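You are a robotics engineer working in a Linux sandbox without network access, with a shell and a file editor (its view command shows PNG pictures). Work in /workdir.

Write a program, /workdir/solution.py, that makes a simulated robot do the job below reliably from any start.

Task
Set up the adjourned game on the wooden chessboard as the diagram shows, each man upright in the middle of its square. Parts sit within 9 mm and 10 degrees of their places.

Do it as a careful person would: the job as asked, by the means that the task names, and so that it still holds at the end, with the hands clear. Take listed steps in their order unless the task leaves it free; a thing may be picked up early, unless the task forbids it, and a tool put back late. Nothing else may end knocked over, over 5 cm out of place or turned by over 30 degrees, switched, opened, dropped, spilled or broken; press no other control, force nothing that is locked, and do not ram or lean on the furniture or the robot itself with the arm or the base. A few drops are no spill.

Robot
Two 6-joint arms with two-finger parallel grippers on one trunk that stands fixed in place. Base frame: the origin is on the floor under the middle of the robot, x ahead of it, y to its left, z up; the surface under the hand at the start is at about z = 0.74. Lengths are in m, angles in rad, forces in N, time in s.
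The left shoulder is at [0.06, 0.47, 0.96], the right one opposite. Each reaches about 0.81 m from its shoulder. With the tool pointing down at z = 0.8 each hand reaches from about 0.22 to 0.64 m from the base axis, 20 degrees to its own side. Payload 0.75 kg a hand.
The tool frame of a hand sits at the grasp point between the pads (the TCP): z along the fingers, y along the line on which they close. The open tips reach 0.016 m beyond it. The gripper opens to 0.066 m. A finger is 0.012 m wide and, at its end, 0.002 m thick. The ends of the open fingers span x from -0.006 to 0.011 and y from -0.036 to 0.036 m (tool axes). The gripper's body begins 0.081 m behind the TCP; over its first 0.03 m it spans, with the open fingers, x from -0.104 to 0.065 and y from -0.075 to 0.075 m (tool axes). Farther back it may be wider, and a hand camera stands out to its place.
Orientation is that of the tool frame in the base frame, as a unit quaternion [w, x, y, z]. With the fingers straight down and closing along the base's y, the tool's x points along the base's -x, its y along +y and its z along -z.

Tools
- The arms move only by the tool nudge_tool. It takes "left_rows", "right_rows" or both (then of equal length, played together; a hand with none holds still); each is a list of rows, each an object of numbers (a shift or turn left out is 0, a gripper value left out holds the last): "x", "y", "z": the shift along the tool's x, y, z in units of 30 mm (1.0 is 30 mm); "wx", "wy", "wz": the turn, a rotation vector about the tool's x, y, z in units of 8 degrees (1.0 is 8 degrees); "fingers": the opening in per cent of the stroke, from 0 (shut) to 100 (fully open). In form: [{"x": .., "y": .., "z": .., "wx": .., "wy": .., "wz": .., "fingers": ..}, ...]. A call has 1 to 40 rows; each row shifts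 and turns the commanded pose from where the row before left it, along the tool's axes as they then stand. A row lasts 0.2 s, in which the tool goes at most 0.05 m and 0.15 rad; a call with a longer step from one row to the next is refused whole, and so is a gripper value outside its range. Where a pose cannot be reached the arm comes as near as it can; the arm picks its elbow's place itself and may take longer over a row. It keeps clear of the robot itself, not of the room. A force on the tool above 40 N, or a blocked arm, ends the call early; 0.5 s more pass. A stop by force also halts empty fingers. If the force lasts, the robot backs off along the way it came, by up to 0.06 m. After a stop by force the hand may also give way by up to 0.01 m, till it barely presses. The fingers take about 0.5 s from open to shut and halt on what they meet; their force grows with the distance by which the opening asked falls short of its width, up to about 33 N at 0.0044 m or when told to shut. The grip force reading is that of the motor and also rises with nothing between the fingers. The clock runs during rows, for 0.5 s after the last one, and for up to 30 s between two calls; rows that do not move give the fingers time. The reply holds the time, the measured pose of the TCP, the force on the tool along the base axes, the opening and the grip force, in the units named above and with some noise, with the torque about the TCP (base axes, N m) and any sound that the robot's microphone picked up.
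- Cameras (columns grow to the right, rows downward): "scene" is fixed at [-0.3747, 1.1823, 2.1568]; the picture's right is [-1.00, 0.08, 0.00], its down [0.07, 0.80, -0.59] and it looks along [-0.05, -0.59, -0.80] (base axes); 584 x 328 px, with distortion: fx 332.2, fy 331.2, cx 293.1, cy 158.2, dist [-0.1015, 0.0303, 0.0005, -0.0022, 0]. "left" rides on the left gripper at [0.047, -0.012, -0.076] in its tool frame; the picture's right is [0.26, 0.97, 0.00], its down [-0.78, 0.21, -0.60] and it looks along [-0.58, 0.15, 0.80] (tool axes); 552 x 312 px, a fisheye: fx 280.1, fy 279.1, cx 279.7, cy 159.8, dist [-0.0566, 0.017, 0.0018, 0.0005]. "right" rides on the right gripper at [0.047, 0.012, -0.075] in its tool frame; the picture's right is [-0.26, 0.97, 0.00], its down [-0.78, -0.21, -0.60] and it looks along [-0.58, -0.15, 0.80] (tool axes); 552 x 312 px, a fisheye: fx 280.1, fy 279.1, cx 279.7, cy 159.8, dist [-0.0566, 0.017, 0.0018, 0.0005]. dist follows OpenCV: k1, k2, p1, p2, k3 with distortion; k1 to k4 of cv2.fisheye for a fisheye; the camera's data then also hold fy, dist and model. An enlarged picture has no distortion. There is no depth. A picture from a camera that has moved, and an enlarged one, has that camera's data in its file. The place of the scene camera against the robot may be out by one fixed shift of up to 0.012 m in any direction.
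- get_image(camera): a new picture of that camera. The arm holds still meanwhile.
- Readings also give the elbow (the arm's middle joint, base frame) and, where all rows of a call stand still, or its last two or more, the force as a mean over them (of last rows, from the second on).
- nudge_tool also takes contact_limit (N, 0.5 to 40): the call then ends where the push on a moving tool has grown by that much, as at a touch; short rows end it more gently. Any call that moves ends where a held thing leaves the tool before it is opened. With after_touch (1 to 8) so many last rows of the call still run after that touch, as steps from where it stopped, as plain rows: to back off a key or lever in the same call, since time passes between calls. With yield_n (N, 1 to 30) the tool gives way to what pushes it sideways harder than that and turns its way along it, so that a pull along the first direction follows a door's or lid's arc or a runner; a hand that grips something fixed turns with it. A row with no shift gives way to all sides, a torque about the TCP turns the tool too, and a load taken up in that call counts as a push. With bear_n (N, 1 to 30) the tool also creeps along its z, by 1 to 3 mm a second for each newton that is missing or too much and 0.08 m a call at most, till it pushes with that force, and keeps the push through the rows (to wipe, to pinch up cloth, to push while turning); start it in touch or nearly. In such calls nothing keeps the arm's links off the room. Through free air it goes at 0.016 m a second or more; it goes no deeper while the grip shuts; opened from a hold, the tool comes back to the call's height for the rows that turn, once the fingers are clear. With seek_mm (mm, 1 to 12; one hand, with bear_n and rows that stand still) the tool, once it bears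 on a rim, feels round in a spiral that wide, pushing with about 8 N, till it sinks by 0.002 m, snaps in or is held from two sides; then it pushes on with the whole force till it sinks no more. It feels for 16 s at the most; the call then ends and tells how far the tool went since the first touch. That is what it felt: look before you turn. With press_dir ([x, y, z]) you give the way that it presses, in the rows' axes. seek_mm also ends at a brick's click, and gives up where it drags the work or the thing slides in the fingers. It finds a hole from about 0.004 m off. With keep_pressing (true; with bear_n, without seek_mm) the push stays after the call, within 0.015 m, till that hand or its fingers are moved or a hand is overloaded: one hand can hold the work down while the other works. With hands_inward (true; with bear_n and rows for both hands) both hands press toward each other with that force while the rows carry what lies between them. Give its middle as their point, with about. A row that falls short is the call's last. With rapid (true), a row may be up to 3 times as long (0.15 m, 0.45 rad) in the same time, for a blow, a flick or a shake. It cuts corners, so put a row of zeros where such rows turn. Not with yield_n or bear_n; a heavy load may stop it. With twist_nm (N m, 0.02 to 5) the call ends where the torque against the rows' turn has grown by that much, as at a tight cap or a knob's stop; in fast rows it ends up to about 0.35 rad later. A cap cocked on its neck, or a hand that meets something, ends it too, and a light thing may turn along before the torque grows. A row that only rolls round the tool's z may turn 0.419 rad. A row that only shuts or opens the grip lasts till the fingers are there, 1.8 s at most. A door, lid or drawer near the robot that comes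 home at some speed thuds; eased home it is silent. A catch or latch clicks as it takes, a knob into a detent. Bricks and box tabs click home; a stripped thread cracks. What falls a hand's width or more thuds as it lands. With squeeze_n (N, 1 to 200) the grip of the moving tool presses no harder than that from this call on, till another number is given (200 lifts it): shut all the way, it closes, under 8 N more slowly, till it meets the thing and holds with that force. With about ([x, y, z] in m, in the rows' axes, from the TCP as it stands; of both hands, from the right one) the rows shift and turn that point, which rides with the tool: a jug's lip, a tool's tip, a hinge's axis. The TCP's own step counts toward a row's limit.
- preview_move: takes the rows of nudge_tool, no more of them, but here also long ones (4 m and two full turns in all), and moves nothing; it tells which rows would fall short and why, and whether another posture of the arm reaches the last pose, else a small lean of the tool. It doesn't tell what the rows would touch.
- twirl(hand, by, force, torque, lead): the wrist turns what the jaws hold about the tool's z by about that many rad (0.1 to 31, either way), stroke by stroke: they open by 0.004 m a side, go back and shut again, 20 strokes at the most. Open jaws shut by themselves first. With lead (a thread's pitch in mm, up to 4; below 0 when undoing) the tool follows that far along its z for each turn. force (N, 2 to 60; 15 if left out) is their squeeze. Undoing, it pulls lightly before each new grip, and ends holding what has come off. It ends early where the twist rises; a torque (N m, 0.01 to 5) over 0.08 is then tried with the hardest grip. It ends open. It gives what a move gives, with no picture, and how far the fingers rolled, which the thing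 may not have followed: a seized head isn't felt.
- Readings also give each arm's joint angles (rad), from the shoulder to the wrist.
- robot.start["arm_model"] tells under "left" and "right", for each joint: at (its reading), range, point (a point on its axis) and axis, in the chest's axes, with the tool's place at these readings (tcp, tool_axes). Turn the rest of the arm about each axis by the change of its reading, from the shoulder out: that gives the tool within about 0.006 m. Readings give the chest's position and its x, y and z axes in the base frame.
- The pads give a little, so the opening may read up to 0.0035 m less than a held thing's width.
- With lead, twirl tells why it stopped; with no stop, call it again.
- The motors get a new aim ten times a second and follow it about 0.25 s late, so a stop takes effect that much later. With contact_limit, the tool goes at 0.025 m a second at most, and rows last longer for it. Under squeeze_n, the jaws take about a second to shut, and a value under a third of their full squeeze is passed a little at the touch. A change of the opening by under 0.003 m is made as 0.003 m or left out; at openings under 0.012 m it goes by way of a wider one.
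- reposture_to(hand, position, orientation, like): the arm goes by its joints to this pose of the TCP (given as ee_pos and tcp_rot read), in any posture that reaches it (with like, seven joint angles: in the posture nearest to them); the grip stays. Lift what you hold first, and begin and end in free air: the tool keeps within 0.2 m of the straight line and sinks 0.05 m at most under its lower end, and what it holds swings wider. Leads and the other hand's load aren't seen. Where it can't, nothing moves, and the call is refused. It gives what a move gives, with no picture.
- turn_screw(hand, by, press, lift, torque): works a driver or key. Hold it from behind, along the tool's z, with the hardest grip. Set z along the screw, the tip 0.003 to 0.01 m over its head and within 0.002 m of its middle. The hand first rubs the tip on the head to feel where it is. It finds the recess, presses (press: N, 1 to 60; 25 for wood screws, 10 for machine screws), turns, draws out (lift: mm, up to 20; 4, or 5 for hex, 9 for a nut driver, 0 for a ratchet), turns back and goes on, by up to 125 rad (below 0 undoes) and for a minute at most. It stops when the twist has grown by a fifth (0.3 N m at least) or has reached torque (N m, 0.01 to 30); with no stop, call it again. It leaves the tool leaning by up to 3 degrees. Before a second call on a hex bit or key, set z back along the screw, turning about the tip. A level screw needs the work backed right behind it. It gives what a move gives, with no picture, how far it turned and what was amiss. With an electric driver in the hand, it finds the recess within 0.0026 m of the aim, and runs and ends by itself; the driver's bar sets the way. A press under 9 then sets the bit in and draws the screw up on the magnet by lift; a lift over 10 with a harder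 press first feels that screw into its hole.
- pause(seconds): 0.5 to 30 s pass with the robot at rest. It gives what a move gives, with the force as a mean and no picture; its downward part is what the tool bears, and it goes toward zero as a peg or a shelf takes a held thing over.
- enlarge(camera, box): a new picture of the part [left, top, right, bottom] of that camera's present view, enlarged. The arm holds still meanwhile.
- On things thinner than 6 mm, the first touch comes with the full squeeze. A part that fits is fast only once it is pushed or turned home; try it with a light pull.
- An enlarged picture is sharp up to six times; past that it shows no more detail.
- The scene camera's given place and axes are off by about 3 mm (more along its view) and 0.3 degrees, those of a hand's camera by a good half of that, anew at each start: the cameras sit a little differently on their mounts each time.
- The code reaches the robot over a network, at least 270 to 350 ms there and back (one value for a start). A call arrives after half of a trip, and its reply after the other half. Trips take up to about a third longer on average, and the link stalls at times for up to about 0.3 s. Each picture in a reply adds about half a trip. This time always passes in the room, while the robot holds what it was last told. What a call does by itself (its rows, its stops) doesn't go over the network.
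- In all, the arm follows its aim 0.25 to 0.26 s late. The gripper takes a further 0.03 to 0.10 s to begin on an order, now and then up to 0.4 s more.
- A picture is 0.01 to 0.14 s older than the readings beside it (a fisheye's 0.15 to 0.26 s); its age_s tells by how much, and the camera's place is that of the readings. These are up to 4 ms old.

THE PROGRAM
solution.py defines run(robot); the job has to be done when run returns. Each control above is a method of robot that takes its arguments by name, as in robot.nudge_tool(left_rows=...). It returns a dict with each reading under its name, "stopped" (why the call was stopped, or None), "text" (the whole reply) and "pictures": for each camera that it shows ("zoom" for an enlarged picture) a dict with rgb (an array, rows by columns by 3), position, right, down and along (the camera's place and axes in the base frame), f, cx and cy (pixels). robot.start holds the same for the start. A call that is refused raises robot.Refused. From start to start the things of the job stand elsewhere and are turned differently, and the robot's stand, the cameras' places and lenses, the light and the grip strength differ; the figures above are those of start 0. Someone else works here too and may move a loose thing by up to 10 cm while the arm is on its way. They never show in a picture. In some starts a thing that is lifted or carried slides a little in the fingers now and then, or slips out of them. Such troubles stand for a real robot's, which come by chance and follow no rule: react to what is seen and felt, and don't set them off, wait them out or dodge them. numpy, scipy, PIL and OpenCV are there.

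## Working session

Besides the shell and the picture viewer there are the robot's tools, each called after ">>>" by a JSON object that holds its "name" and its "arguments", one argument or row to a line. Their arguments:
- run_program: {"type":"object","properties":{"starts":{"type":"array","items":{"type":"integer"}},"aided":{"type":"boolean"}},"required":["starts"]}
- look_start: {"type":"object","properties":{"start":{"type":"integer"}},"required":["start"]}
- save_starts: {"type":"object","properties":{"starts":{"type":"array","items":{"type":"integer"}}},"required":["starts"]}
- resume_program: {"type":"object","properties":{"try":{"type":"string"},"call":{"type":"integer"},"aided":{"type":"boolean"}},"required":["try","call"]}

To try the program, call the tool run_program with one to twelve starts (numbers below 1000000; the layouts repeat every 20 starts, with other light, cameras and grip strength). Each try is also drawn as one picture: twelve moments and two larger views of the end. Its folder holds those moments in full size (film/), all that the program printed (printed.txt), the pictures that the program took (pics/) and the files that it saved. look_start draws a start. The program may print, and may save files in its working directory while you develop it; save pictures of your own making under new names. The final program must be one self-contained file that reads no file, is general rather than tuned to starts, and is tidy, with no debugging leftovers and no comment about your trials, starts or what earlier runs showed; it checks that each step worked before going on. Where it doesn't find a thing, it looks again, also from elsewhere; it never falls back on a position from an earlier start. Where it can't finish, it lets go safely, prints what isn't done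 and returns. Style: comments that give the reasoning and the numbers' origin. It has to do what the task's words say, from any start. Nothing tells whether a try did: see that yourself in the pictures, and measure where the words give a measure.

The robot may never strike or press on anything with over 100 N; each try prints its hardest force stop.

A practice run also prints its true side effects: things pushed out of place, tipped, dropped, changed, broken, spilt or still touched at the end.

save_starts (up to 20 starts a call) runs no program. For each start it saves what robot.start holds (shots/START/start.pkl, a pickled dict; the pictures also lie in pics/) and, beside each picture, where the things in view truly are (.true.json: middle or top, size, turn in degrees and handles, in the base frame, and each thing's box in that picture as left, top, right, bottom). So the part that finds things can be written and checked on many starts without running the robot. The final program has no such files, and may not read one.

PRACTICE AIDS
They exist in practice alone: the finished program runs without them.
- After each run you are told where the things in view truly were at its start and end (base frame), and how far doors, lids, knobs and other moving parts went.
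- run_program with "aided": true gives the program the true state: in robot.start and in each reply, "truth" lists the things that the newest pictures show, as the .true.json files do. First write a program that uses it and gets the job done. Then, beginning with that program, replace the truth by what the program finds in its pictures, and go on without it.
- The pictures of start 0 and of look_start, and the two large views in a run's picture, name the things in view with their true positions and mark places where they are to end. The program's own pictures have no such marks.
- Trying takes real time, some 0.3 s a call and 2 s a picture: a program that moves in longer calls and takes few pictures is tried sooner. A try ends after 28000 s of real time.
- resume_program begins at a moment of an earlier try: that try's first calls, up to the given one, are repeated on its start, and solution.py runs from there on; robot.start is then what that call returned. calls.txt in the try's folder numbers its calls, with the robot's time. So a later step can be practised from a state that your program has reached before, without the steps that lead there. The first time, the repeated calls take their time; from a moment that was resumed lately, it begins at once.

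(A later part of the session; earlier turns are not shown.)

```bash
            raise Trouble("the board has been moved")
        self.set_down(self.plan.goal)
        self.locate(doubt=4 * MM)

    def give_up(self):
        """Frees the hand. A man that it still has goes back where he was, or else straight down."""
        if self.held and self.arm.opening > 3 * MM:
            try:
                self.bring_over(self.man.pose)
                self.set_down(self.man.pose)
            except Trouble as trouble:
                print(trouble)
        if self.held and self.arm.opening > 3 * MM:
            height = (self.arm.pose @ np.r_[self.held @ self.kind.points, HAND_CORNERS])[:, 2].min()
            self.arm.move(self.arm.pose.shifted(UP * (self.table.top + 2 * MM - height)), 0.008, may_touch=True)
        self.let_go()


# ---------------------------------------------------------------------------
# The job
# ---------------------------------------------------------------------------

ALLOWED = 9 * MM    # the task's tolerance; a man who is seen off by half of it is set again


def name_of(square):
    return "abcdefgh"[square[0]] + str(square[1] + 1)


class Job:
    def __init__(self, robot):
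        left, right = self.arms = Arm(robot, "left"), Arm(robot, "right")
        left.other, right.other = right, left
        self.board = Board(self.arms)
        self.table = Table(self.board)
        self.pilot = Pilot(self.table)
        self.scout = Scout(self.arms, self.table, self.pilot)
        self.tries = collections.Counter()    # carries by square
        self.failed = []                      # poses of the hand at which something went wrong

    def prepare(self):
        left, right = self.arms
        self.scout.calibrate(right)
        self.board.find_first_rank(self.scout.calibrate(left))
        self.scout.read_diagram(left)
        # Men that are not in play are kept on either side of a board.
        self.scout.look_round(*self.board.pose.pos + [[0.02, 0.29, 0], [0.02, -0.29, 0]])

    def urgency(self, square):
        """Far squares come first, as the hand leans low over nearer ones to reach them. Then by colour."""
        spot = self.board.middle_of(square)
        return max(min(apart(arm.shoulder, spot) for arm in self.arms), 0.57), self.table.position[square]

    def next_plan(self):
        placed = {square: self.table.man_on(square, ALLOWED / 2) for square in self.table.position}
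        squares = [square for square, man in placed.items() if not man and self.tries[square] < 10]
        # The fingers open 8 mm wider than the man on each side, or 4 mm if nothing else will do.
        for slack, square in itertools.product((16 * MM, 8 * MM), sorted(squares, key=self.urgency)[::-1]):
            letter, target = self.table.position[square], self.board.middle_of(square)
            facing = heading_of(self.board.pose.rot[:, 0]) + np.pi * letter.islower()
            men = [man for man in self.table.men if man.letter == letter and man not in placed.values()]
            for man in sorted(men, key=lambda man: apart(man.middle, target)):
                plan = Planner(self.arms, self.table, man, slack, self.failed).plan(target, facing)
                if plan:
                    self.tries[square] += 1
                    return plan
        return None

    def carry_out(self, plan):
        move = Move(plan, self.table, self.pilot)
        try:
            move.make()
        except Trouble as trouble:
            print(f"{trouble}; looking again")
            self.failed.append(plan.arm.pose)
            move.give_up()
            if not self.board.has_moved:
                self.scout.look_round(self.failed[-1] @ PAD)

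    def set_up(self):
        """Moves men till a fresh look at the whole board shows nothing more to do."""
        checked, setbacks = False, 0
        while setbacks < 10:
            try:
                if self.board.has_moved:
                    self.scout.follow_board()
                    checked, setbacks = False, setbacks + 1
                plan = self.next_plan()
                if plan:
                    checked = False
                    self.carry_out(plan)
                elif checked:
                    return
                else:
                    self.scout.look_round(*self.board.pose @ level_grid(4 * SQUARE, 4 * SQUARE))
                    checked = True
            except Trouble as trouble:
                print(trouble)
                setbacks += 1
        raise Trouble("too much has gone wrong")

    def finish(self):
        for arm in self.arms:
            try:
                self.pilot.park(arm)
            except Trouble as trouble:
                print(f"Not done: taking the hand away, as {trouble}")
        for square, letter in self.table.position.items():
            if not self.table.man_on(square, ALLOWED):
                print(f"Not done: the {Man(letter, None)} is not on {name_of(square)}")


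def run(robot):
    job = Job(robot)
    try:
        job.prepare()
        job.set_up()
    except Trouble as trouble:
        print(f"Not done: setting up the game, as {trouble}")
    job.finish()
E
python3 - <<'E'
exec(open('/workdir/dev/ed.py').read())
sub('10','''def unit(v):''','''def apart(a, b):
    """The distance as seen from above."""
    return norm((a - b)[..., :2])


def unit(v):''')
sub('30','''    def line(self, start''','''    def reaches(self, pose, bend=0.28):
        return self.as_read.posture(pose, bend) is not None

    def line(self, start''')
sub('30','def posture(self, goal, bend=0.3):','def posture(self, goal, bend):')
T='/workdir/dev/x_trace.py'
cut(T,"hook(Job,'find_board'",'_print=print','''hook(Scout,'find_board',lambda s,*a:tag('find'),lambda s,*a:tag('cal'))
hook(Scout,'calibrate',after=lambda s,r,A:P('cal',A.side,now(),len(r),s.board.pose.pos*1e3,'mount',A.real.mount_flaw.pos*1e3,len(r)))
hook(Board,'align',after=lambda s,r,v:LOG[-1].update(told=LOG[-1]['pose'],pose=pp(v.pose)))
hook(Scout,'read_diagram',lambda s,A:tag('diagram'),lambda s,r,A:P('diagram',now(),sum(e['tag']=='diagram' for e in LOG),' '.join(sorted(l+name_of(q) for q,l in s.table.position.items()))))
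def _rf(s,r,*a,**k): s.score=r[0]
hook(Man,'refit',after=_rf)
SV={}
def _vo(s,r,spot): SV[id(r)]=len(LOG)-1
hook(Scout,'views_of',lambda s,*a,**k:tag('survey%d'%len(LOG)),_vo)
def _s0(s,*a):
    s.was=s.missing
    for m in s.men: m.__dict__.pop('score',0)
def _sv(s,r,views,spot):
    P('survey',now(),'pic',SV[id(views)],spot*1e3,'cpu %.0f'%CT[0],' '.join(f"{m.letter}{'_'*int(is_lying(m.pose))}:{m.score:.2f}" for m in s.men if hasattr(m,'score')),'missing',''.join(s.missing.elements()),'n',len(s.men))
    LOG[SV[id(views)]].update(spot=spot,after=[(m.letter,pp(m.pose)) for m in s.men])
hook(Table,'find_standing',_s0,_sv); hook(Table,'find_fallen',_s0,lambda s,*a:s.was and _sv(s,*a))
def _pl(s,p):
    if p: h=p.man.pose@p.grip; g=p.goal@p.grip; P('PLAN',now(),p.man,p.arm.side,'lying'*int(is_lying(p.man.pose)),'effort %.1f'%p.effort,p.man.pose.pos*1e3,'to',(s.board.pose.inverse()@p.goal.pos)[:2]/SQUARE,'tilt %.0f'%(tilt_of(p.goal)/DEG),'lean',*['%.0f'%(np.arctan2(-x.rot[2,0],-x.rot[2,2])/DEG) for x in(h,g)],'twist',*['%.0f'%(wrap(heading_of(x.rot[:,1])-np.pi/2-p.arm.outward(x.pos))/DEG) for x in(h,g)],'cpu %.0f'%CT[0])
hook(Job,'next_plan',after=_pl)
hook(Move,'pick_up',lambda s:tag('pick '+str(s.man)),lambda s,r:(P('   shut %.1f of %.1f'%(s.arm.opening*1e3,width_in(s.kind,s.plan.grip)*1e3),'head at',s.held@s.kind.grip*1e3),tag('set '+str(s.man))))
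_loc=Move.locate
def _l(s,*a,**k):
    try: return _loc(s,*a,**k)
    finally: note(s.kind); P('   locate',len(LOG)-1,'%.2f'%FIT[0][0],(FIT[0][2].pos-FIT[0][1].pos)[:2]*1e3,tr(s.man,s.man.middle))
Move.locate=_l
def _i0(s): s.h0=s.held; FITS.clear()
def _ih(s,r):
    A=s.arm; FIT[0]=(best_of(FITS)[0],A.pose@s.h0,A.pose@s.held); note(s.kind); P('   inhand',len(LOG)-1,'%.2f'%FIT[0][0],'op %.1f'%(A.opening*1e3),'head',s.held@s.kind.grip*1e3,'turn',s.h0.step_to(s.held)[3:]/DEG,'tilt %.0f'%(tilt_of(A.pose@s.held)/DEG),tr(s.man,A.pose@s.held@s.kind.middle))
hook(Move,'see_in_hand',_i0,_ih)
def _fin(s):
    P('FINAL',' '.join(f"{l}{name_of(q)}:{min([apart(m.pose.pos,s.board.middle_of(q))*1e3 for m in s.table.men if m.letter==l and not is_lying(m.pose)]+[999]):.1f}" for q,l in s.table.position.items()))
hook(Job,'finish',_fin)
''')
sub(T,"FIT[0]=(r[0],pose,r[1]); return r","FIT[0]=(r[0],pose,r[1]); FITS.append(r); return r\nFITS=[]")
sub('/workdir/dev/brief.py',"l.startswith('TRUE')","l.startswith('FINAL')")
sub('/workdir/dev/common.py',"np.set_printoptions(precision=1,suppress=True,linewidth=200,floatmode='fixed',sign=' ')\n","")
sub('/workdir/dev/common.py',"def P(*a): print(*a,file=OUT,flush=True)","def F(a): return '[ '+' '.join('%.1f'%x for x in a)+' ]' if isinstance(a,np.ndarray) else a\ndef P(*a): print(*map(F,a),file=OUT,flush=True)")
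sub(T,"{(W@t['centre']-mid)*1e3}","{F((W@t['centre']-mid)*1e3)}")
E
dev/build.sh dev/x_trace.py
cat > dev/sim_plan.py <<'E'
exec(open('dev/load.py').read())
POS={(ord(s[1])-97,int(s[2])-1):s[0] for s in 'Kg1 Qd4 Re1 Bb3 Ng5 Pa4 Pf2 Ph3 kg8 qc7 rf8 bb7 nd7 pa6 pf7 pg6'.split()}
def job(run,shift=(0,0,0),k=1):
    d=load2(run)
    class R: start=d['start']
    J=Job(R); J.board.pose=Pose(*d['board']).shifted(shift); J.table.position=POS
    for A in J.arms: A.real.set_errors(d['err'][A.side])
    J.table.men=[Man(l,Pose(*p).shifted(shift)) for l,p in [e for e in d['log'] if 'after' in e][k]['after']]
    sheet=Pose(J.board.pose.pos+[.3,.05,.128],np.c_[[0,-1,0],[.5,0,.866],[-.866,0,.5]])
    J.table.fixtures=np.r_[PLATFORM,sheet@(flat_grid(*np.linspace(*SHEET, 20).T).reshape(-1, 3) * PRINTED_SQUARE)]
    return J
MINB=[9]
def _fo(s,*legs,**k):
    s.angles=legs[-1][-1]; MINB[0]=min(MINB[0],min(q[4] for l in legs for q in l))
Arm.follow=_fo
def play(J,show=True):
    n=0
    while True:
        t=time.time(); p=J.next_plan()
        if not p: break
        n+=1; h=p.man.pose@p.grip; g=p.goal@p.grip; A=p.arm; M=Move(p,J.table,J.pilot); MINB[0]=9; err=''; ly=is_lying(p.man.pose)
        try:
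            J.pilot.park(A.other); J.pilot.travel(A,backed_off(h)); A.move(h); M.held=p.grip.inverse(); J.table.men.remove(p.man); M.bring_over(p.goal); A.move(M.resting(p.goal)); A.move(backed_off(A.pose))
        except Trouble as e: err=str(e)
        if p.man not in J.table.men: J.table.men.append(p.man)
        if show and p.effort>show or err: print(p.man,'lying'*int(ly),p.arm.side,'%.1f'%p.effort,(J.board.pose.inverse()@p.goal.pos)[:2]/SQUARE,'tilt %.0f'%(tilt_of(p.goal)/DEG),'lean',*['%.0f'%(np.arctan2(-x.rot[2,0],-x.rot[2,2])/DEG) for x in(h,g)],'twist',*['%.0f'%(wrap(heading_of(x.rot[:,1])-np.pi/2-p.arm.outward(x.pos))/DEG) for x in(h,g)],'cpu %.0f'%(time.time()-t),'pitch %.2f'%MINB[0],err,flush=True)
        p.man.pose=p.goal if is_lying(p.goal) else Pose(p.goal.pos).spun(heading_of(p.goal.rot[:,0]))
    J.finish(); print('carries',n)
if sys.argv[0].endswith('sim_plan.py'): play(job(sys.argv[1],np.r_[float(sys.argv[2]),float(sys.argv[3]),0]),4.5)
E
python3 dev/sim_plan.py 012_start10 0 0 > out/1.txt 2>&1 & python3 dev/sim_plan.py 012_start10 0.02 0 > out/2.txt 2>&1; wait; cat out/1.txt; tail -12 out/2.txt
```

```text
black knight  right 6.8 [ 2.5  0.5] tilt 0 lean 44 44 twist -91 -7 cpu 5 pitch 0.36 
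black bishop  right 8.5 [-3.0  0.0] tilt 0 lean -0 -0 twist -1 -4 cpu 5 pitch 0.38 
black bishop  left 5.4 [ 2.5  2.5] tilt 0 lean 44 44 twist -34 -8 cpu 1 pitch 0.40 
black rook  right 4.8 [ 3.5 -1.5] tilt 0 lean 40 40 twist -44 -0 cpu 0 pitch 0.44 
black pawn  right 5.1 [-3.0  0.0] tilt 0 lean -0 -0 twist -2 -4 cpu 5 pitch 0.50 
white knight  left 4.8 [-3.0  1.5] tilt 0 lean 10 10 twist 70 -22 cpu 3 pitch 0.86 
Not done: the black queen is not on c7
carries 21
black rook  right 9.8 [ 3.5 -1.5] tilt 0 lean 56 56 twist -59 -15 cpu 5 pitch 0.28 
black king  right 4.9 [ 3.5 -2.5] tilt 0 lean 40 40 twist 36 18 cpu 1 pitch 0.36 
black pawn  right 6.1 [-3.0  0.0] tilt 0 lean -0 -0 twist -1 -2 cpu 5 pitch 0.64 
white knight  left 6.2 [-3.0  1.5] tilt 0 lean 20 20 twist 54 37 cpu 3 pitch 0.91 
white pawn  left 5.3 [-3.0  1.5] tilt 0 lean 20 20 twist 10 7 cpu 3 pitch 0.69 
Not done: the black queen is not on c7
Not done: the black bishop is not on b7
Not done: the black knight is not on d7
carries 18
```

```bash
cd /workdir && wc -l src/* dev/*.py dev/*.sh | tail -70 && cat src/10_geometry.py src/20_view.py src/30_arm.py
```

```text
   131 src/10_geometry.py
   195 src/20_view.py
   333 src/30_arm.py
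   141 src/40_board.py
   101 src/45_diagram.py
   192 src/50_men.py
   120 src/55_table.py
   159 src/60_plan.py
   191 src/65_body.py
   219 src/70_job.py
    16 dev/an1.py
     7 dev/an10.py
    11 dev/an11.py
    28 dev/an12.py
    12 dev/an13.py
    10 dev/an14.py
    18 dev/an15.py
    13 dev/an16.py
    33 dev/an17.py
    20 dev/an18.py
    15 dev/an19.py
    17 dev/an2.py
    17 dev/an20.py
    26 dev/an21.py
     8 dev/an22.py
    17 dev/an23.py
    32 dev/an24.py
    19 dev/an25.py
    13 dev/an26.py
    16 dev/an27.py
    18 dev/an28.py
    34 dev/an3.py
    30 dev/an4.py
    16 dev/an5.py
    21 dev/an6.py
    13 dev/an7.py
    18 dev/an8.py
    21 dev/an9.py
     6 dev/brief.py
     8 dev/calls.py
    26 dev/common.py
     8 dev/ed.py
    62 dev/kin0.py
    53 dev/lat0.py
    11 dev/list.py
    33 dev/load.py
     7 dev/mont.py
    19 dev/show.py
    29 dev/sim_plan.py
     8 dev/viz.py
    64 dev/x_collect.py
    29 dev/x_ctl.py
    35 dev/x_ctl2.py
    72 dev/x_grasp.py
    72 dev/x_trace.py
     2 dev/build.sh
  2845 total
import collections
import copy
import itertools

import cv2
import numpy as np
from scipy import ndimage, optimize
from scipy.spatial.transform import Rotation

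MM = 0.001
DEG = np.pi / 180
UP = np.array([0.0, 0.0, 1.0])


class Trouble(Exception):
    """A step did not work; the text tells what was seen or felt."""


# ---------------------------------------------------------------------------
# Geometry
# ---------------------------------------------------------------------------

def turn(vector):
    """The rotation matrix of a rotation vector."""
    return cv2.Rodrigues(np.asarray(vector, float))[0]


def turn_vector(rot):
    return Rotation.from_matrix(rot).as_rotvec()


def norm(v):
    return np.linalg.norm(v, axis=-1)


def apart(a, b):
    """The distance as seen from above."""
    return norm((a - b)[..., :2])


def unit(v):
    return v / (norm(v)[..., None] + 1e-12)


def wrap(angle):
    return (angle + np.pi) % (2 * np.pi) - np.pi


def level(heading):
    """The level unit vector that points along this heading."""
    return np.array([np.cos(heading), np.sin(heading), 0.0])


def heading_of(v):
    return np.arctan2(v[1], v[0])


def angle_about(axis, a, b):
    """The turn about an axis that brings a into line with b."""
    return np.arctan2(np.linalg.det([axis, a, b]), a @ b - (axis @ a) * (axis @ b))


def hand_axes(heading, lean):
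    """Tool axes with the fingers closing along a level line.

    The hand's camera faces along the heading, and the fingertips swing that
    way from straight down by the lean.
    """
    return turn(UP * heading) @ turn([0, -lean, 0]) @ np.diag([-1.0, 1.0, -1.0])


class Pose:
    """A place and axes; `a @ b` chains poses or carries points out of a's frame."""

    def __init__(self, pos=(0, 0, 0), rot=np.eye(3)):
        self.pos, self.rot = np.array(pos, float), np.array(rot, float)

    def __matmul__(self, other):
        if isinstance(other, Pose):
            return Pose(self @ other.pos, self.rot @ other.rot)
        return np.asarray(other, float) @ self.rot.T + self.pos

    def inverse(self):
        return Pose(-self.pos @ self.rot, self.rot.T)

    def shifted(self, by):
        return Pose(self.pos + by, self.rot)

    def spun(self, angle):
        return Pose(self.pos, self.rot @ turn(UP * angle))

    def step_to(self, other):
        """The shift and turn (base axes) that lead to the other pose."""
        return np.r_[other.pos - self.pos, turn_vector(other.rot @ self.rot.T)]

    def stepped(self, step):
        return Pose(self.pos + step[:3], turn(step[3:]) @ self.rot)


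def swing(point, vector):
    """The motion that turns by a rotation vector about a point."""
    rot = turn(vector)
    return Pose(point - rot @ point, rot)


def flat_grid(xs, ys):
    """Points in the plane z = 0: one row for each y."""
    return np.stack([*np.meshgrid(xs, ys), np.zeros((len(ys), len(xs)))], axis=-1)


def level_grid(half, step):
    """Shifts that fill a level square."""
    line = (np.arange(round(2 * half / step)) + 0.5) * step - half
    return flat_grid(line, line).reshape(-1, 3)


def sample(image, pixels):
    """The image's values at pixel places of any array shape, interpolated."""
    flat = np.asarray(pixels, np.float32).reshape(-1, 2)
    table = np.zeros((len(flat) // 256 + 1, 256, 2), np.float32)
    table.reshape(-1, 2)[:len(flat)] = flat
    values = cv2.remap(image, table, None, cv2.INTER_LINEAR, borderMode=cv2.BORDER_REPLICATE)
    channels = image.shape[2:]
    return values.reshape(-1, *channels)[:len(flat)].reshape(np.shape(pixels)[:-1] + channels)


def mapped(homography, points):
    full = np.asarray(points, float) @ homography[:, :2].T + homography[:, 2]
    return full[..., :2] / full[..., 2:]


# ---------------------------------------------------------------------------
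# Pictures and chequered patterns in them
# ---------------------------------------------------------------------------

def hulls(sections):
    """The outlines of a body's convex parts, one between each two of its cross-sections."""
    whole = np.rint(sections).astype(np.int32)
    return [cv2.convexHull(whole[i:i + 2].reshape(-1, 2)) for i in range(len(whole) - 1)]


def clearness(across, along):
    """From 0 to 1, by the squared slopes of colour across a line and along it.

    It is a half for an edge 16 degrees askew, or as faint as a picture's grain.
    """
    return across / (across + 12 * along + 0.006 ** 2)


def slopes_of_colour(rgb):
    """How brightness and two hues change along x and along y: six channels.

    Logarithms make an edge in the shade count like one in the light. Hue
    is grainier than brightness, but a shadow doesn't change it.
    """
    mix = np.float32([[1, 1, 1], [5, -5, 0], [2.5, 2.5, -5]]) / 3
    colour = cv2.GaussianBlur(cv2.transform(np.log(rgb + 60), mix), (0, 0), 1.2)
    return np.dstack([cv2.Sobel(colour, cv2.CV_32F, *order) / 8 for order in ((1, 0), (0, 1))])


def edge_maps(slopes):
    """For 12 directions of the normal: how clear an edge there is within a few pixels."""
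    by_x, by_y = slopes[..., :3], slopes[..., 3:]
    xx, xy, yy = (by_x * by_x).sum(axis=2), (by_x * by_y).sum(axis=2), (by_y * by_y).sum(axis=2)
    disc = cv2.getStructuringElement(cv2.MORPH_ELLIPSE, (7, 7))
    maps = []
    for angle in np.arange(12) * np.pi / 12:
        x, y, _ = level(angle).tolist()
        across = np.maximum(xx * x * x + 2 * xy * x * y + yy * y * y, 0)
        beside = [np.roll(across, (side * round(y), side * round(x)), (0, 1)) for side in (-1, 1)]
        edges = (across >= np.maximum(*beside)) * clearness(across, xx + yy - across)
        maps.append(cv2.blur(cv2.dilate(edges, disc), (3, 3)))
    return np.array(maps)


class View:
    """An enlarged picture (so without distortion) and where it was taken from."""

    def __init__(self, picture, pose):
        self.rgb = np.asarray(picture["rgb"], np.float32)
        self.gray = self.rgb.mean(axis=2)
        self.slopes_of_colour = slopes_of_colour(self.rgb)
        self.edge_maps = edge_maps(self.slopes_of_colour)
        self.focal = picture["f"]
        self.centre = np.array([picture["cx"], picture["cy"]])
        self.pose = pose
        # 1 where the picture shows the room, 0 at its rim and on the fingers.
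        self.clear = np.zeros(self.gray.shape, np.float32)
        self.clear[3:-3, 3:-3] = 1

    def project(self, points):
        local = (np.asarray(points) - self.pose.pos) @ self.pose.rot
        return self.centre + self.focal * local[..., :2] / np.maximum(local[..., 2:], MM)

    def slopes(self, points, about):
        """How the points' pixels change as they shift, and turn about a point: n x 2 x 6."""
        small, ways = 1e-5, np.eye(3)[:, None]
        changes = np.r_[ways + 0 * points, np.cross(ways, points - about)]
        return (self.project(points + small * changes) - self.project(points)).transpose(1, 2, 0) / small

    def on_level(self, pixels, z):
        """Where the rays through these pixels meet the level plane at height z."""
        flat = (np.asarray(pixels) - self.centre) / self.focal
        rays = flat @ self.pose.rot[:, :2].T + self.pose.rot[:, 2]
        return self.pose.pos + rays * (z - self.pose.pos[2]) / np.minimum(rays[..., 2:], -1e-3)

    def shows(self, points):
        return sample(self.clear, self.project(points)) > 0.99

    def hide(self, sections, margin):
        """Marks what a body covers, and a margin (rad) round it, as not seen."""
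        for hull in hulls(np.clip(self.project(sections), -2e4, 2e4)):
            cv2.fillConvexPoly(self.clear, hull, 0)
            cv2.polylines(self.clear, [hull], True, 0, int(2 * margin * self.focal) + 1)

    def without(self, men):
        """The same picture with these men marked as not seen."""
        view = copy.copy(self)
        view.clear = self.clear.copy()
        for man in men:
            if self.shows(man.points).any():
                view.hide(man.pose @ man.kind.sections, margin=0.005)
        return view

    def plane_pose(self, points, pixels):
        """The pose, in the camera's frame, of a plane with these points on it."""
        lens = np.array([[self.focal, 0, self.centre[0]], [0, self.focal, self.centre[1]], [0, 0, 1]])
        points = np.c_[points, np.zeros(len(points))]
        _, rot, pos = cv2.solvePnP(points, pixels, lens, None, flags=cv2.SOLVEPNP_SQPNP)
        rot, pos = cv2.solvePnPRefineLM(points, pixels, lens, None, rot, pos)
        return Pose(pos[:, 0], turn(rot))


def find_crossings(gray):
    """Points where four squares meet: their pixels and the two edges' directions."""
    blurred = cv2.GaussianBlur(gray, (0, 0), 2.0)
    xx, yy, xy = (cv2.Sobel(blurred, cv2.CV_32F, *order) for order in ((2, 0), (0, 2), (1, 1)))
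    saddle = np.sqrt(np.maximum(xy * xy - xx * yy, 0))[6:-6, 6:-6]
    rows, columns = np.nonzero((saddle == cv2.dilate(saddle, np.ones((7, 7)))) & (saddle > 0.8))
    strongest = np.argsort(-saddle[rows, columns])[:2500]
    if len(strongest) == 0:
        return np.zeros((3, 0, 2))
    soft = cv2.GaussianBlur(gray, (0, 0), 1.0)
    pixels = np.float32(np.c_[columns, rows][strongest, None] + 6)
    until = (cv2.TERM_CRITERIA_COUNT + cv2.TERM_CRITERIA_EPS, 20, 0.01)
    pixels = cv2.cornerSubPix(soft, pixels, (4, 4), (-1, -1), until)[:, 0].astype(float)
    # A ring round a true crossing looks the same after half a turn, and
    # changes once from dark to light in that half.
    angles = np.arange(32) * np.pi / 16
    ring = sample(soft, pixels[:, None] + 5 * np.c_[np.cos(angles), np.sin(angles)])
    even, odd = ring[:, :16] + ring[:, 16:], ring[:, :16] - ring[:, 16:]
    even -= (even.max(axis=1, keepdims=True) + even.min(axis=1, keepdims=True)) / 2
    after = np.roll(even, -1, axis=1)
    rises, falls = (even <= 0) & (after > 0), (even > 0) & (after <= 0)
    contrast = even.std(axis=1)
    good = (norm(odd) / 4 < 0.35 * contrast) & (rises.sum(axis=1) == 1) & (contrast > 3)
    edges = []
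    for change in (rises, falls):
        at = np.arange(len(pixels)), change.argmax(axis=1)
        angle = (at[1] + even[at] / (even[at] - after[at] + 1e-9)) * np.pi / 16
        edges.append(np.c_[np.cos(angle), np.sin(angle)][good])
    return pixels[good], edges[0], edges[1]


def first_square(seed, pixels, edges, free):
    """Four crossings round one square, anticlockwise as seen, or None."""
    offsets = pixels - pixels[seed]
    lengths, ways = norm(offsets), unit(offsets)
    near = []
    for own, other in (edges, edges[::-1]):
        # The next crossing along an edge has its dark and light sides swapped.
        fits = (np.abs(ways @ own[seed]) > 0.985) & (np.abs((ways * other).sum(axis=1)) > 0.985)
        choice = np.flatnonzero(fits & free & (lengths > 9))
        if len(choice) == 0:
            return None
        near.append(choice[lengths[choice].argmin()])
    if np.linalg.det(offsets[near]) > 0:
        near.reverse()
    misses = norm(offsets - offsets[near].sum(axis=0))
    corners = [seed, *near, misses.argmin()]
    if misses.min() > 0.3 * lengths[near].min() or len(set(corners)) < 4:
        return None
    return dict(zip([(0, 0), (1, 0), (0, 1), (1, 1)], corners))


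def find_chequers(gray):
    """Each chequered patch as (whole-number places on its grid, pixels), largest first."""
    pixels, *edges = find_crossings(gray)
    free = np.ones(len(pixels), bool)
    patches = []
    for seed in range(len(pixels)):
        members = first_square(seed, pixels, edges, free) if free[seed] else None
        while members:
            places, chosen = np.array(list(members), float), list(members.values())
            # Crossings are found to 0.1 px; one that is 0.8 px off is a stray.
            method = cv2.RANSAC if len(chosen) >= 9 else 0
            homography, kept = cv2.findHomography(places, pixels[chosen], method, 0.8)
            if homography is None or abs(np.linalg.det(homography)) < 1e-6:
                break
            exact = mapped(np.linalg.inv(homography), pixels)
            whole = np.rint(exact)
            beside = np.abs(whole[:, None] - places).max(axis=2).min(axis=1) <= (2 if method else 1)
            fits = free & beside & (np.abs(exact - whole).max(axis=1) < (0.06 if method else 0.1))
            grown = {**{tuple(whole[i]): i for i in np.flatnonzero(fits)}, **members}
            if len(grown) == len(members):
                kept = kept[:, 0] > 0
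                if method and kept.sum() >= 9:
                    patches.append((places[kept], pixels[chosen][kept]))
                    free[chosen] = False
                break
            members = grown
    return sorted(patches, key=lambda patch: -len(patch[0]))


def grid_middle(places):
    """The middle one of a chessboard's 7 x 7 crossings, if the patch spans them all."""
    middle = []
    for along in places.T:
        lines, counts = np.unique(along, return_counts=True)
        lines = lines[counts >= 2]
        if len(lines) == 0 or np.ptp(lines) != 6:
            return None
        middle.append(lines[0] + 3)
    return np.array(middle)


# ---------------------------------------------------------------------------
# The hand's shape (tool axes)
# ---------------------------------------------------------------------------

STROKE = 66 * MM
CAMERA_AT = np.array([47.15, 12.4, -75.55]) * MM    # the right one's; the left is its mirror
PAD = np.array([3.4, 0, 11.5]) * MM                 # the middle of the fingertips' grip
# A finger, measured in its camera's pictures. Each line has z, the span in x,
# and the span in y counted from the tip's inner face.
FINGER = np.array([[-81, -32, 32, 9, 42],
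                   [-53, -26, 26, 8, 29],
                   [-20, -13, 17, 4.4, 14.5],
                   [0, -6, 12, 2, 6.5],
                   [16, -1.3, 8.3, 0, 2]]) * MM
# The gripper's body as the robot's description gives it, drawn out to the wrist.
< truncated lines 400-414 >
... the body."""
    x, y, z = points.T
    y = np.abs(y) - opening / 2
    low, high, inner, outer = (np.interp(z, FINGER[:, 0], edge) for edge in FINGER.T[1:])
    finger = np.c_[np.maximum(low - x, x - high), np.maximum(inner - y, y - outer), z - FINGER[-1, 0]]
    body = np.maximum(BODY[0] - points, points - BODY[1])
    return norm(np.maximum([finger, body], 0)).min(initial=1)


# ---------------------------------------------------------------------------
# The arms
# ---------------------------------------------------------------------------

JOINTS = [0, 1, 3, 4, 5, 6]    # the third of the seven listed joints is fixed

# Measured by bringing each joint to one command from either side: it sags
# in step with its load, and friction stops it short by FRICTION (rad) and a
# share that grows with the load. Loads are counted as levers, in metres.
FRICTION = np.array([5, 3, 3, 2, 1, 5]) / 1000
FRICTION_BY_LOAD = 0.0155
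SAG_BY_LOAD = 0.029


class Chain:
    """An arm's kinematics, with errors that make the real arm differ from the model.

    The errors are a small shift and turn before each joint and of the
    camera's mount (7 x 6 numbers), and each joint's give under its load (6).
    """

    def __init__(self, model, chest):
        self.zero = np.array(model["at"])[JOINTS]
        self.limits = np.array(model["range"])[JOINTS]
        self.points = chest @ np.array(model["point"])[JOINTS]
        self.axes = unit(np.array(model["axis"])[JOINTS] @ chest.rot.T)
        tool_axes = Rotation.from_matrix(np.array(model["tool_axes"]).T).as_matrix()
        self.tool = chest @ Pose(model["tcp"], tool_axes)
        self.set_errors(np.zeros(48))

    def set_errors(self, errors):
        self.errors = errors
        *self.flaws, last = (swing(point, error[3:]).shifted(error[:3]) for point, error
                             in zip([*self.points, self.tool.pos], errors[:42].reshape(7, 6)))
        self.mount_flaw = self.tool.inverse() @ last @ self.tool

    def spread(self):
        """How large the errors may be, as a covariance.

        The robot's description speaks of 2 to 6 degrees and some millimetres:
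        the degrees go to the joints' zeros, the millimetres to the arm's foot
        and the camera's mount, and the links between are nearly right.
        """
        loose, tight = np.repeat([3 * MM, 0.3 * DEG], 3), np.repeat([0.1 * MM, 0.03 * DEG], 3)
        spread = np.diag(np.r_[loose, np.tile(tight, 5), loose, [0.02] * 6] ** 2)
        for joint, (axis, size) in enumerate(zip(self.axes, [1, 1, 1, 3, 2, 2])):
            block = slice(6 * joint + 3, 6 * joint + 6)
            spread[block, block] += np.outer(axis, axis) * (size * DEG) ** 2
        return spread

    def walk(self, angles):
        """The tool's pose; the turn and place of each joint and the tool; the joints' axes."""
        frame, rots, places = Pose(), [], []
        for flaw, point, axis, angle in zip(self.flaws, self.points, self.axes, angles - self.zero):
            frame = frame @ flaw
            rots.append(frame.rot)
            places.append(frame @ point)
            frame = frame @ swing(point, axis * angle)
        tool = frame @ self.tool
        axes = np.einsum("jab,jb->ja", rots, self.axes)
        return tool, np.array([*rots, frame.rot]), np.array([*places, tool.pos]), axes

    def loads(self, angles):
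        """Each joint's lever to the hand's weight; the shoulder bears the elbow's too."""
        tool, _, places, axes = self.walk(angles)
        levers = (places[4] + tool.pos) / 2 - places[:6]
        levers[1] += places[2] - places[1]
        return axes[:, 1] * levers[:, 0] - axes[:, 0] * levers[:, 1]

    def state(self, angles):
        """The tool's pose and its derivatives by the joint angles and by the errors."""
        loads = self.loads(angles)
        tool, rots, places, axes = self.walk(angles + self.errors[42:] * loads)
        by_angle = np.c_[np.cross(axes, tool.pos - places[:6]), axes].T
        by_flaw = np.zeros((6, 7, 6))
        by_flaw[:3, :, :3] = by_flaw[3:, :, 3:] = rots.transpose(1, 0, 2)
        by_flaw[:3, :, 3:] = np.cross(rots.transpose(0, 2, 1),
                                      (tool.pos - places)[:, None]).transpose(2, 0, 1)
        return tool, by_angle, np.c_[by_flaw.reshape(6, 42), by_angle * loads]

    def pose(self, angles):
        return self.walk(angles + self.errors[42:] * self.loads(angles))[0]

    def drawn_to(self, angles, pose, by_place, by_axes):
        """Joint angles between the given ones and those of a pose, weighted against 1."""
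        tool, by_angle, _ = self.state(angles)
        weighted = by_angle.T * np.repeat([by_place, by_axes], 3) ** 2
        return angles + np.linalg.solve(weighted @ by_angle + np.eye(6), weighted @ tool.step_to(pose))

    def posture(self, goal, bend):
        """The flawless arm's joint angles at a pose, elbow up, or None.

        Elbow and wrist have to keep a bend (rad): where they are straight, a
        small step of the hand takes a wide swing of the joints.
        """
        axes, (shoulder, elbow, wrist) = self.axes, self.points[[1, 2, 4]]
        motion = goal @ self.tool.inverse()
        upper, fore, reach = elbow - shoulder, wrist - elbow, motion @ wrist - shoulder
        stretch = (reach @ reach - upper @ upper - fore @ fore) / (2 * norm(upper) * norm(fore))
        if abs(stretch) > np.cos(bend):
            return None
        by = np.zeros(6)
        by[0] = angle_about(axes[0], wrist - shoulder, reach)
        by[2] = np.arccos(stretch) - angle_about(axes[2], upper, fore)
        by[1] = angle_about(axes[1], upper + turn(axes[2] * by[2]) @ fore, reach @ turn(axes[0] * by[0]))
        rest = turn(-axes[1] * (by[1] + by[2])) @ turn(-axes[0] * by[0]) @ motion.rot
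        pitch = np.arccos(np.clip(axes[3] @ rest @ axes[5], -1, 1))
        by[4] = pitch - angle_about(axes[4], axes[3], axes[5])
        by[3] = angle_about(axes[3], turn(axes[4] * by[4]) @ axes[5], rest @ axes[5])
        by[5] = angle_about(axes[5], turn(axes[3] * by[3]) @ axes[4] @ rest, axes[4])
        angles = wrap(self.zero + by)
        spare = np.minimum(angles - self.limits[:, 0], self.limits[:, 1] - angles).min()
        return angles if pitch > bend and spare > bend / 2 else None


def camera_pose(picture):
    axes = np.c_[picture["right"], picture["down"], picture["along"]]
    return Pose(picture["position"], Rotation.from_matrix(axes).as_matrix())


class Arm:
    """One arm with its hand and camera. Its poses are true ones, not readings."""

    def __init__(self, robot, side):
        self.robot, self.side = robot, side
        self.other = None
        start = robot.start
        chest = Pose(start["chest position"], np.array(start["chest axes"]).T)
        self.as_read = Chain(start["arm_model"][side], chest)
        self.real = Chain(start["arm_model"][side], chest)
        self.shoulder = self.as_read.points[1]
        self.take_readings(start)
        self.command = self.as_read.pose(self.angles)
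        # For each joint: how far the robot's command has drifted from ours,
        # its sag by load and a factor on its friction; and their covariance.
        self.drive = np.tile([0, SAG_BY_LOAD, 1], (6, 1))
        self.drive_doubt = np.tile(np.diag([0.004, 0.01, 0.3]) ** 2, (6, 1, 1))
        self.lens = start["pictures"][side]
        told = camera_pose(self.lens)
        self.told_mount = Pose(CAMERA_AT * [1, -np.sign(self.shoulder[1]), 1],
                               self.as_read.tool.rot.T @ told.rot)
        # The camera's told place is out by one fixed shift along the base axes.
        self.told_shift = told.pos - (self.command @ self.told_mount).pos

    def take_readings(self, reply):
        w, x, y, z = reply[self.side + "_tcp_rot"]
        read = Pose(reply[self.side + "_ee_pos"], Rotation.from_quat([x, y, z, w]).as_matrix())
        angles = np.array(reply[self.side + "_joint angles"])[JOINTS]
        # The angles (to 0.5 mrad), the place (0.1 mm) and the axes (1 mrad)
        # are rounded apart, so together they tell more than each alone.
        self.angles = self.as_read.drawn_to(angles, read, 5, 0.5)
        self.opening = reply[self.side + "_opening"]

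    @property
    def pose(self):
        return self.real.pose(self.angles)

    @property
    def mount(self):
        return self.real.mount_flaw @ self.told_mount

    def outward(self, point):
        """The heading from the shoulder to a point."""
        return heading_of(point - self.shoulder)

    def reaches(self, pose, bend=0.28):
        return self.as_read.posture(pose, bend) is not None

    def line(self, start, goal, pace):
        """Joint angles, one set a row, that take the TCP straight to a pose, or None.

        The wrist's joints go evenly, which keeps them from ever being
        straight; the other three keep the TCP on its line.
        """
        end = self.as_read.posture(goal, bend=0.15)
        if end is None:
            return None
        for _ in range(6):
            end = self.real.drawn_to(end, goal, 300, 100)
        first = self.real.pose(start).pos
        count = int(max(norm(goal.pos - first) / pace, np.abs(end - start).max() / 0.12)) + 1
        path = []
        for share in np.arange(1, count + 1) / count:
            angles = start + share * (end - start)
            for _ in range(4):
                tool, by_angle, _ = self.real.state(angles)
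                miss = first + share * (goal.pos - first) - tool.pos
                angles[:3] += np.clip(np.linalg.solve(by_angle[:3, :3], miss), -0.3, 0.3)
            if norm(miss) > 2 * MM:
                return None
            path.append(angles)
        return path

    def send(self, rows, **options):
        try:
            reply = self.robot.nudge_tool(**{self.side + "_rows": rows}, **options)
        except self.robot.Refused as why:
            return {"stopped": f"refused: {why}"}
        self.take_readings(reply)
        self.other.take_readings(reply)
        return reply

    def rows_for(self, commands):
        """Rows that lead the commanded pose through these joint angles."""
        rows, at = [], self.command
        for angles in commands:
            step = at.step_to(self.as_read.pose(angles))
            parts = int(max(norm(step[:3]) / 0.049, norm(step[3:]) / 0.148)) + 1
            for _ in range(parts):
                units = np.r_[step[:3] @ at.rot / 0.03, step[3:] @ at.rot / (8 * DEG)] / parts
                rows.append(dict(zip(("x", "y", "z", "wx", "wy", "wz"), map(float, units))))
                at = at.stepped(step / parts)
        return rows

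    def drive_terms(self, angles, ways):
        loads = self.as_read.loads(angles)
        return np.c_[np.ones(6), loads, -ways * (FRICTION + FRICTION_BY_LOAD * np.abs(loads))]

    def command_for(self, angles, ways=0):
        """The command that lets joints going these ways (+1, -1) come to rest at these angles."""
        return angles - (self.drive_terms(angles, ways) * self.drive).sum(axis=1)

    def follow(self, *legs, may_touch=False):
        """Goes along lists of joint angles, making up for the joints' sag and friction."""
        commands, end = [], self.angles
        for leg in legs:
            ways = np.clip(np.diff([end, *leg], axis=0) / 0.0006, -1, 1)
            commands += [self.command_for(angles, way) for angles, way in zip(leg, ways)]
            commands.append(commands[-1])    # lets the joints catch up, so no corner is cut
            end = leg[-1]
        # The last row takes away the joints' lead, so that they don't creep on.
        eased = self.command_for(end)
        rows = self.rows_for([*commands, eased])
        for first in range(0, len(rows), 40):
            why = self.send(rows[first:first + 40])["stopped"]
            if why:
                self.command = self.as_read.pose(self.command_for(self.angles))
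                self.drive_doubt[:, 0, 0] += 0.015 ** 2
                raise Trouble(f"the {self.side} arm was stopped: {why}")
        # A Kalman filter learns from where the joints that had to move came
        # to rest. That scatters by 2 mrad, and the command drifts by 0.7 a call.
        self.drive_doubt[:, 0, 0] += 0.0007 ** 2
        terms = self.drive_terms(end, ways[-1])
        for joint in np.flatnonzero((np.abs(ways[-1]) == 1) & (not may_touch)):
            shared = self.drive_doubt[joint] @ terms[joint]
            gain = shared / (terms[joint] @ shared + 0.002 ** 2)
            self.drive[joint] += gain * (self.angles - end)[joint]
            self.drive_doubt[joint] -= np.outer(gain, shared)
        self.command = self.as_read.pose(eased + self.drive[:, 0])
        self.drive[:, 0] = 0

    def move(self, goal, pace=0.03, may_touch=False):
        """Goes straight to a pose, by at most `pace` metres a row."""
        path = self.line(self.angles, goal, pace)
        if path is None:
            raise Trouble(f"the {self.side} arm can't reach {goal.pos.round(3)}")
        self.follow(path, may_touch=may_touch)

    def settle(self, goal, within=1.2 * MM):
        """Goes slowly to a pose nearby, and again while the readings show a miss.

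        A joint that sticks may jump past, so each try asks a little less.
        """
        for attempt in range(9):
            if norm(self.pose @ PAD - goal @ PAD) < within + attempt * 0.2 * MM:
                return
            self.move(goal, pace=0.008)
        raise Trouble(f"the {self.side} hand stays short of {goal.pos.round(3)}")

    def set_fingers(self, opening, **options):
        self.send([{"fingers": float(np.clip(100 * opening / STROKE, 0, 100))}], **options)

    def look(self, at=None, width=1.3):
        """An enlarged picture about `width` rad across, toward a point or straight ahead."""
        lens, camera = self.lens, self.pose @ self.mount
        way = UP if at is None else unit(camera.inverse() @ at)
        # In a fisheye the distance from the picture's middle goes with the angle.
        middle = [lens["cx"], lens["cy"]] + lens["f"] * np.arccos(way[2]) * unit(way[:2])
        size = np.array(lens["rgb"].shape[1::-1])
        middle = np.clip(middle, 10, size - 10)
        half = np.minimum(lens["f"] * width / 2, np.minimum(middle, size - middle))
        box = [int(edge) for edge in np.r_[middle - half, middle + half]]
        return self.view_of(self.robot.enlarge(camera=self.side, box=box)["pictures"]["zoom"])

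    def view_of(self, picture):
        # The picture's own pose is a fresher reading of the hand than the last move's.
        told = camera_pose(picture).shifted(-self.told_shift) @ self.told_mount.inverse()
        self.angles = self.as_read.drawn_to(self.angles, told, 20, 20)
        hand = self.pose
        view = View(picture, hand @ self.mount)
        for side in (-1, 1):
            view.hide(hand @ finger_corners(self.opening, side), margin=0.015)
        return view
```

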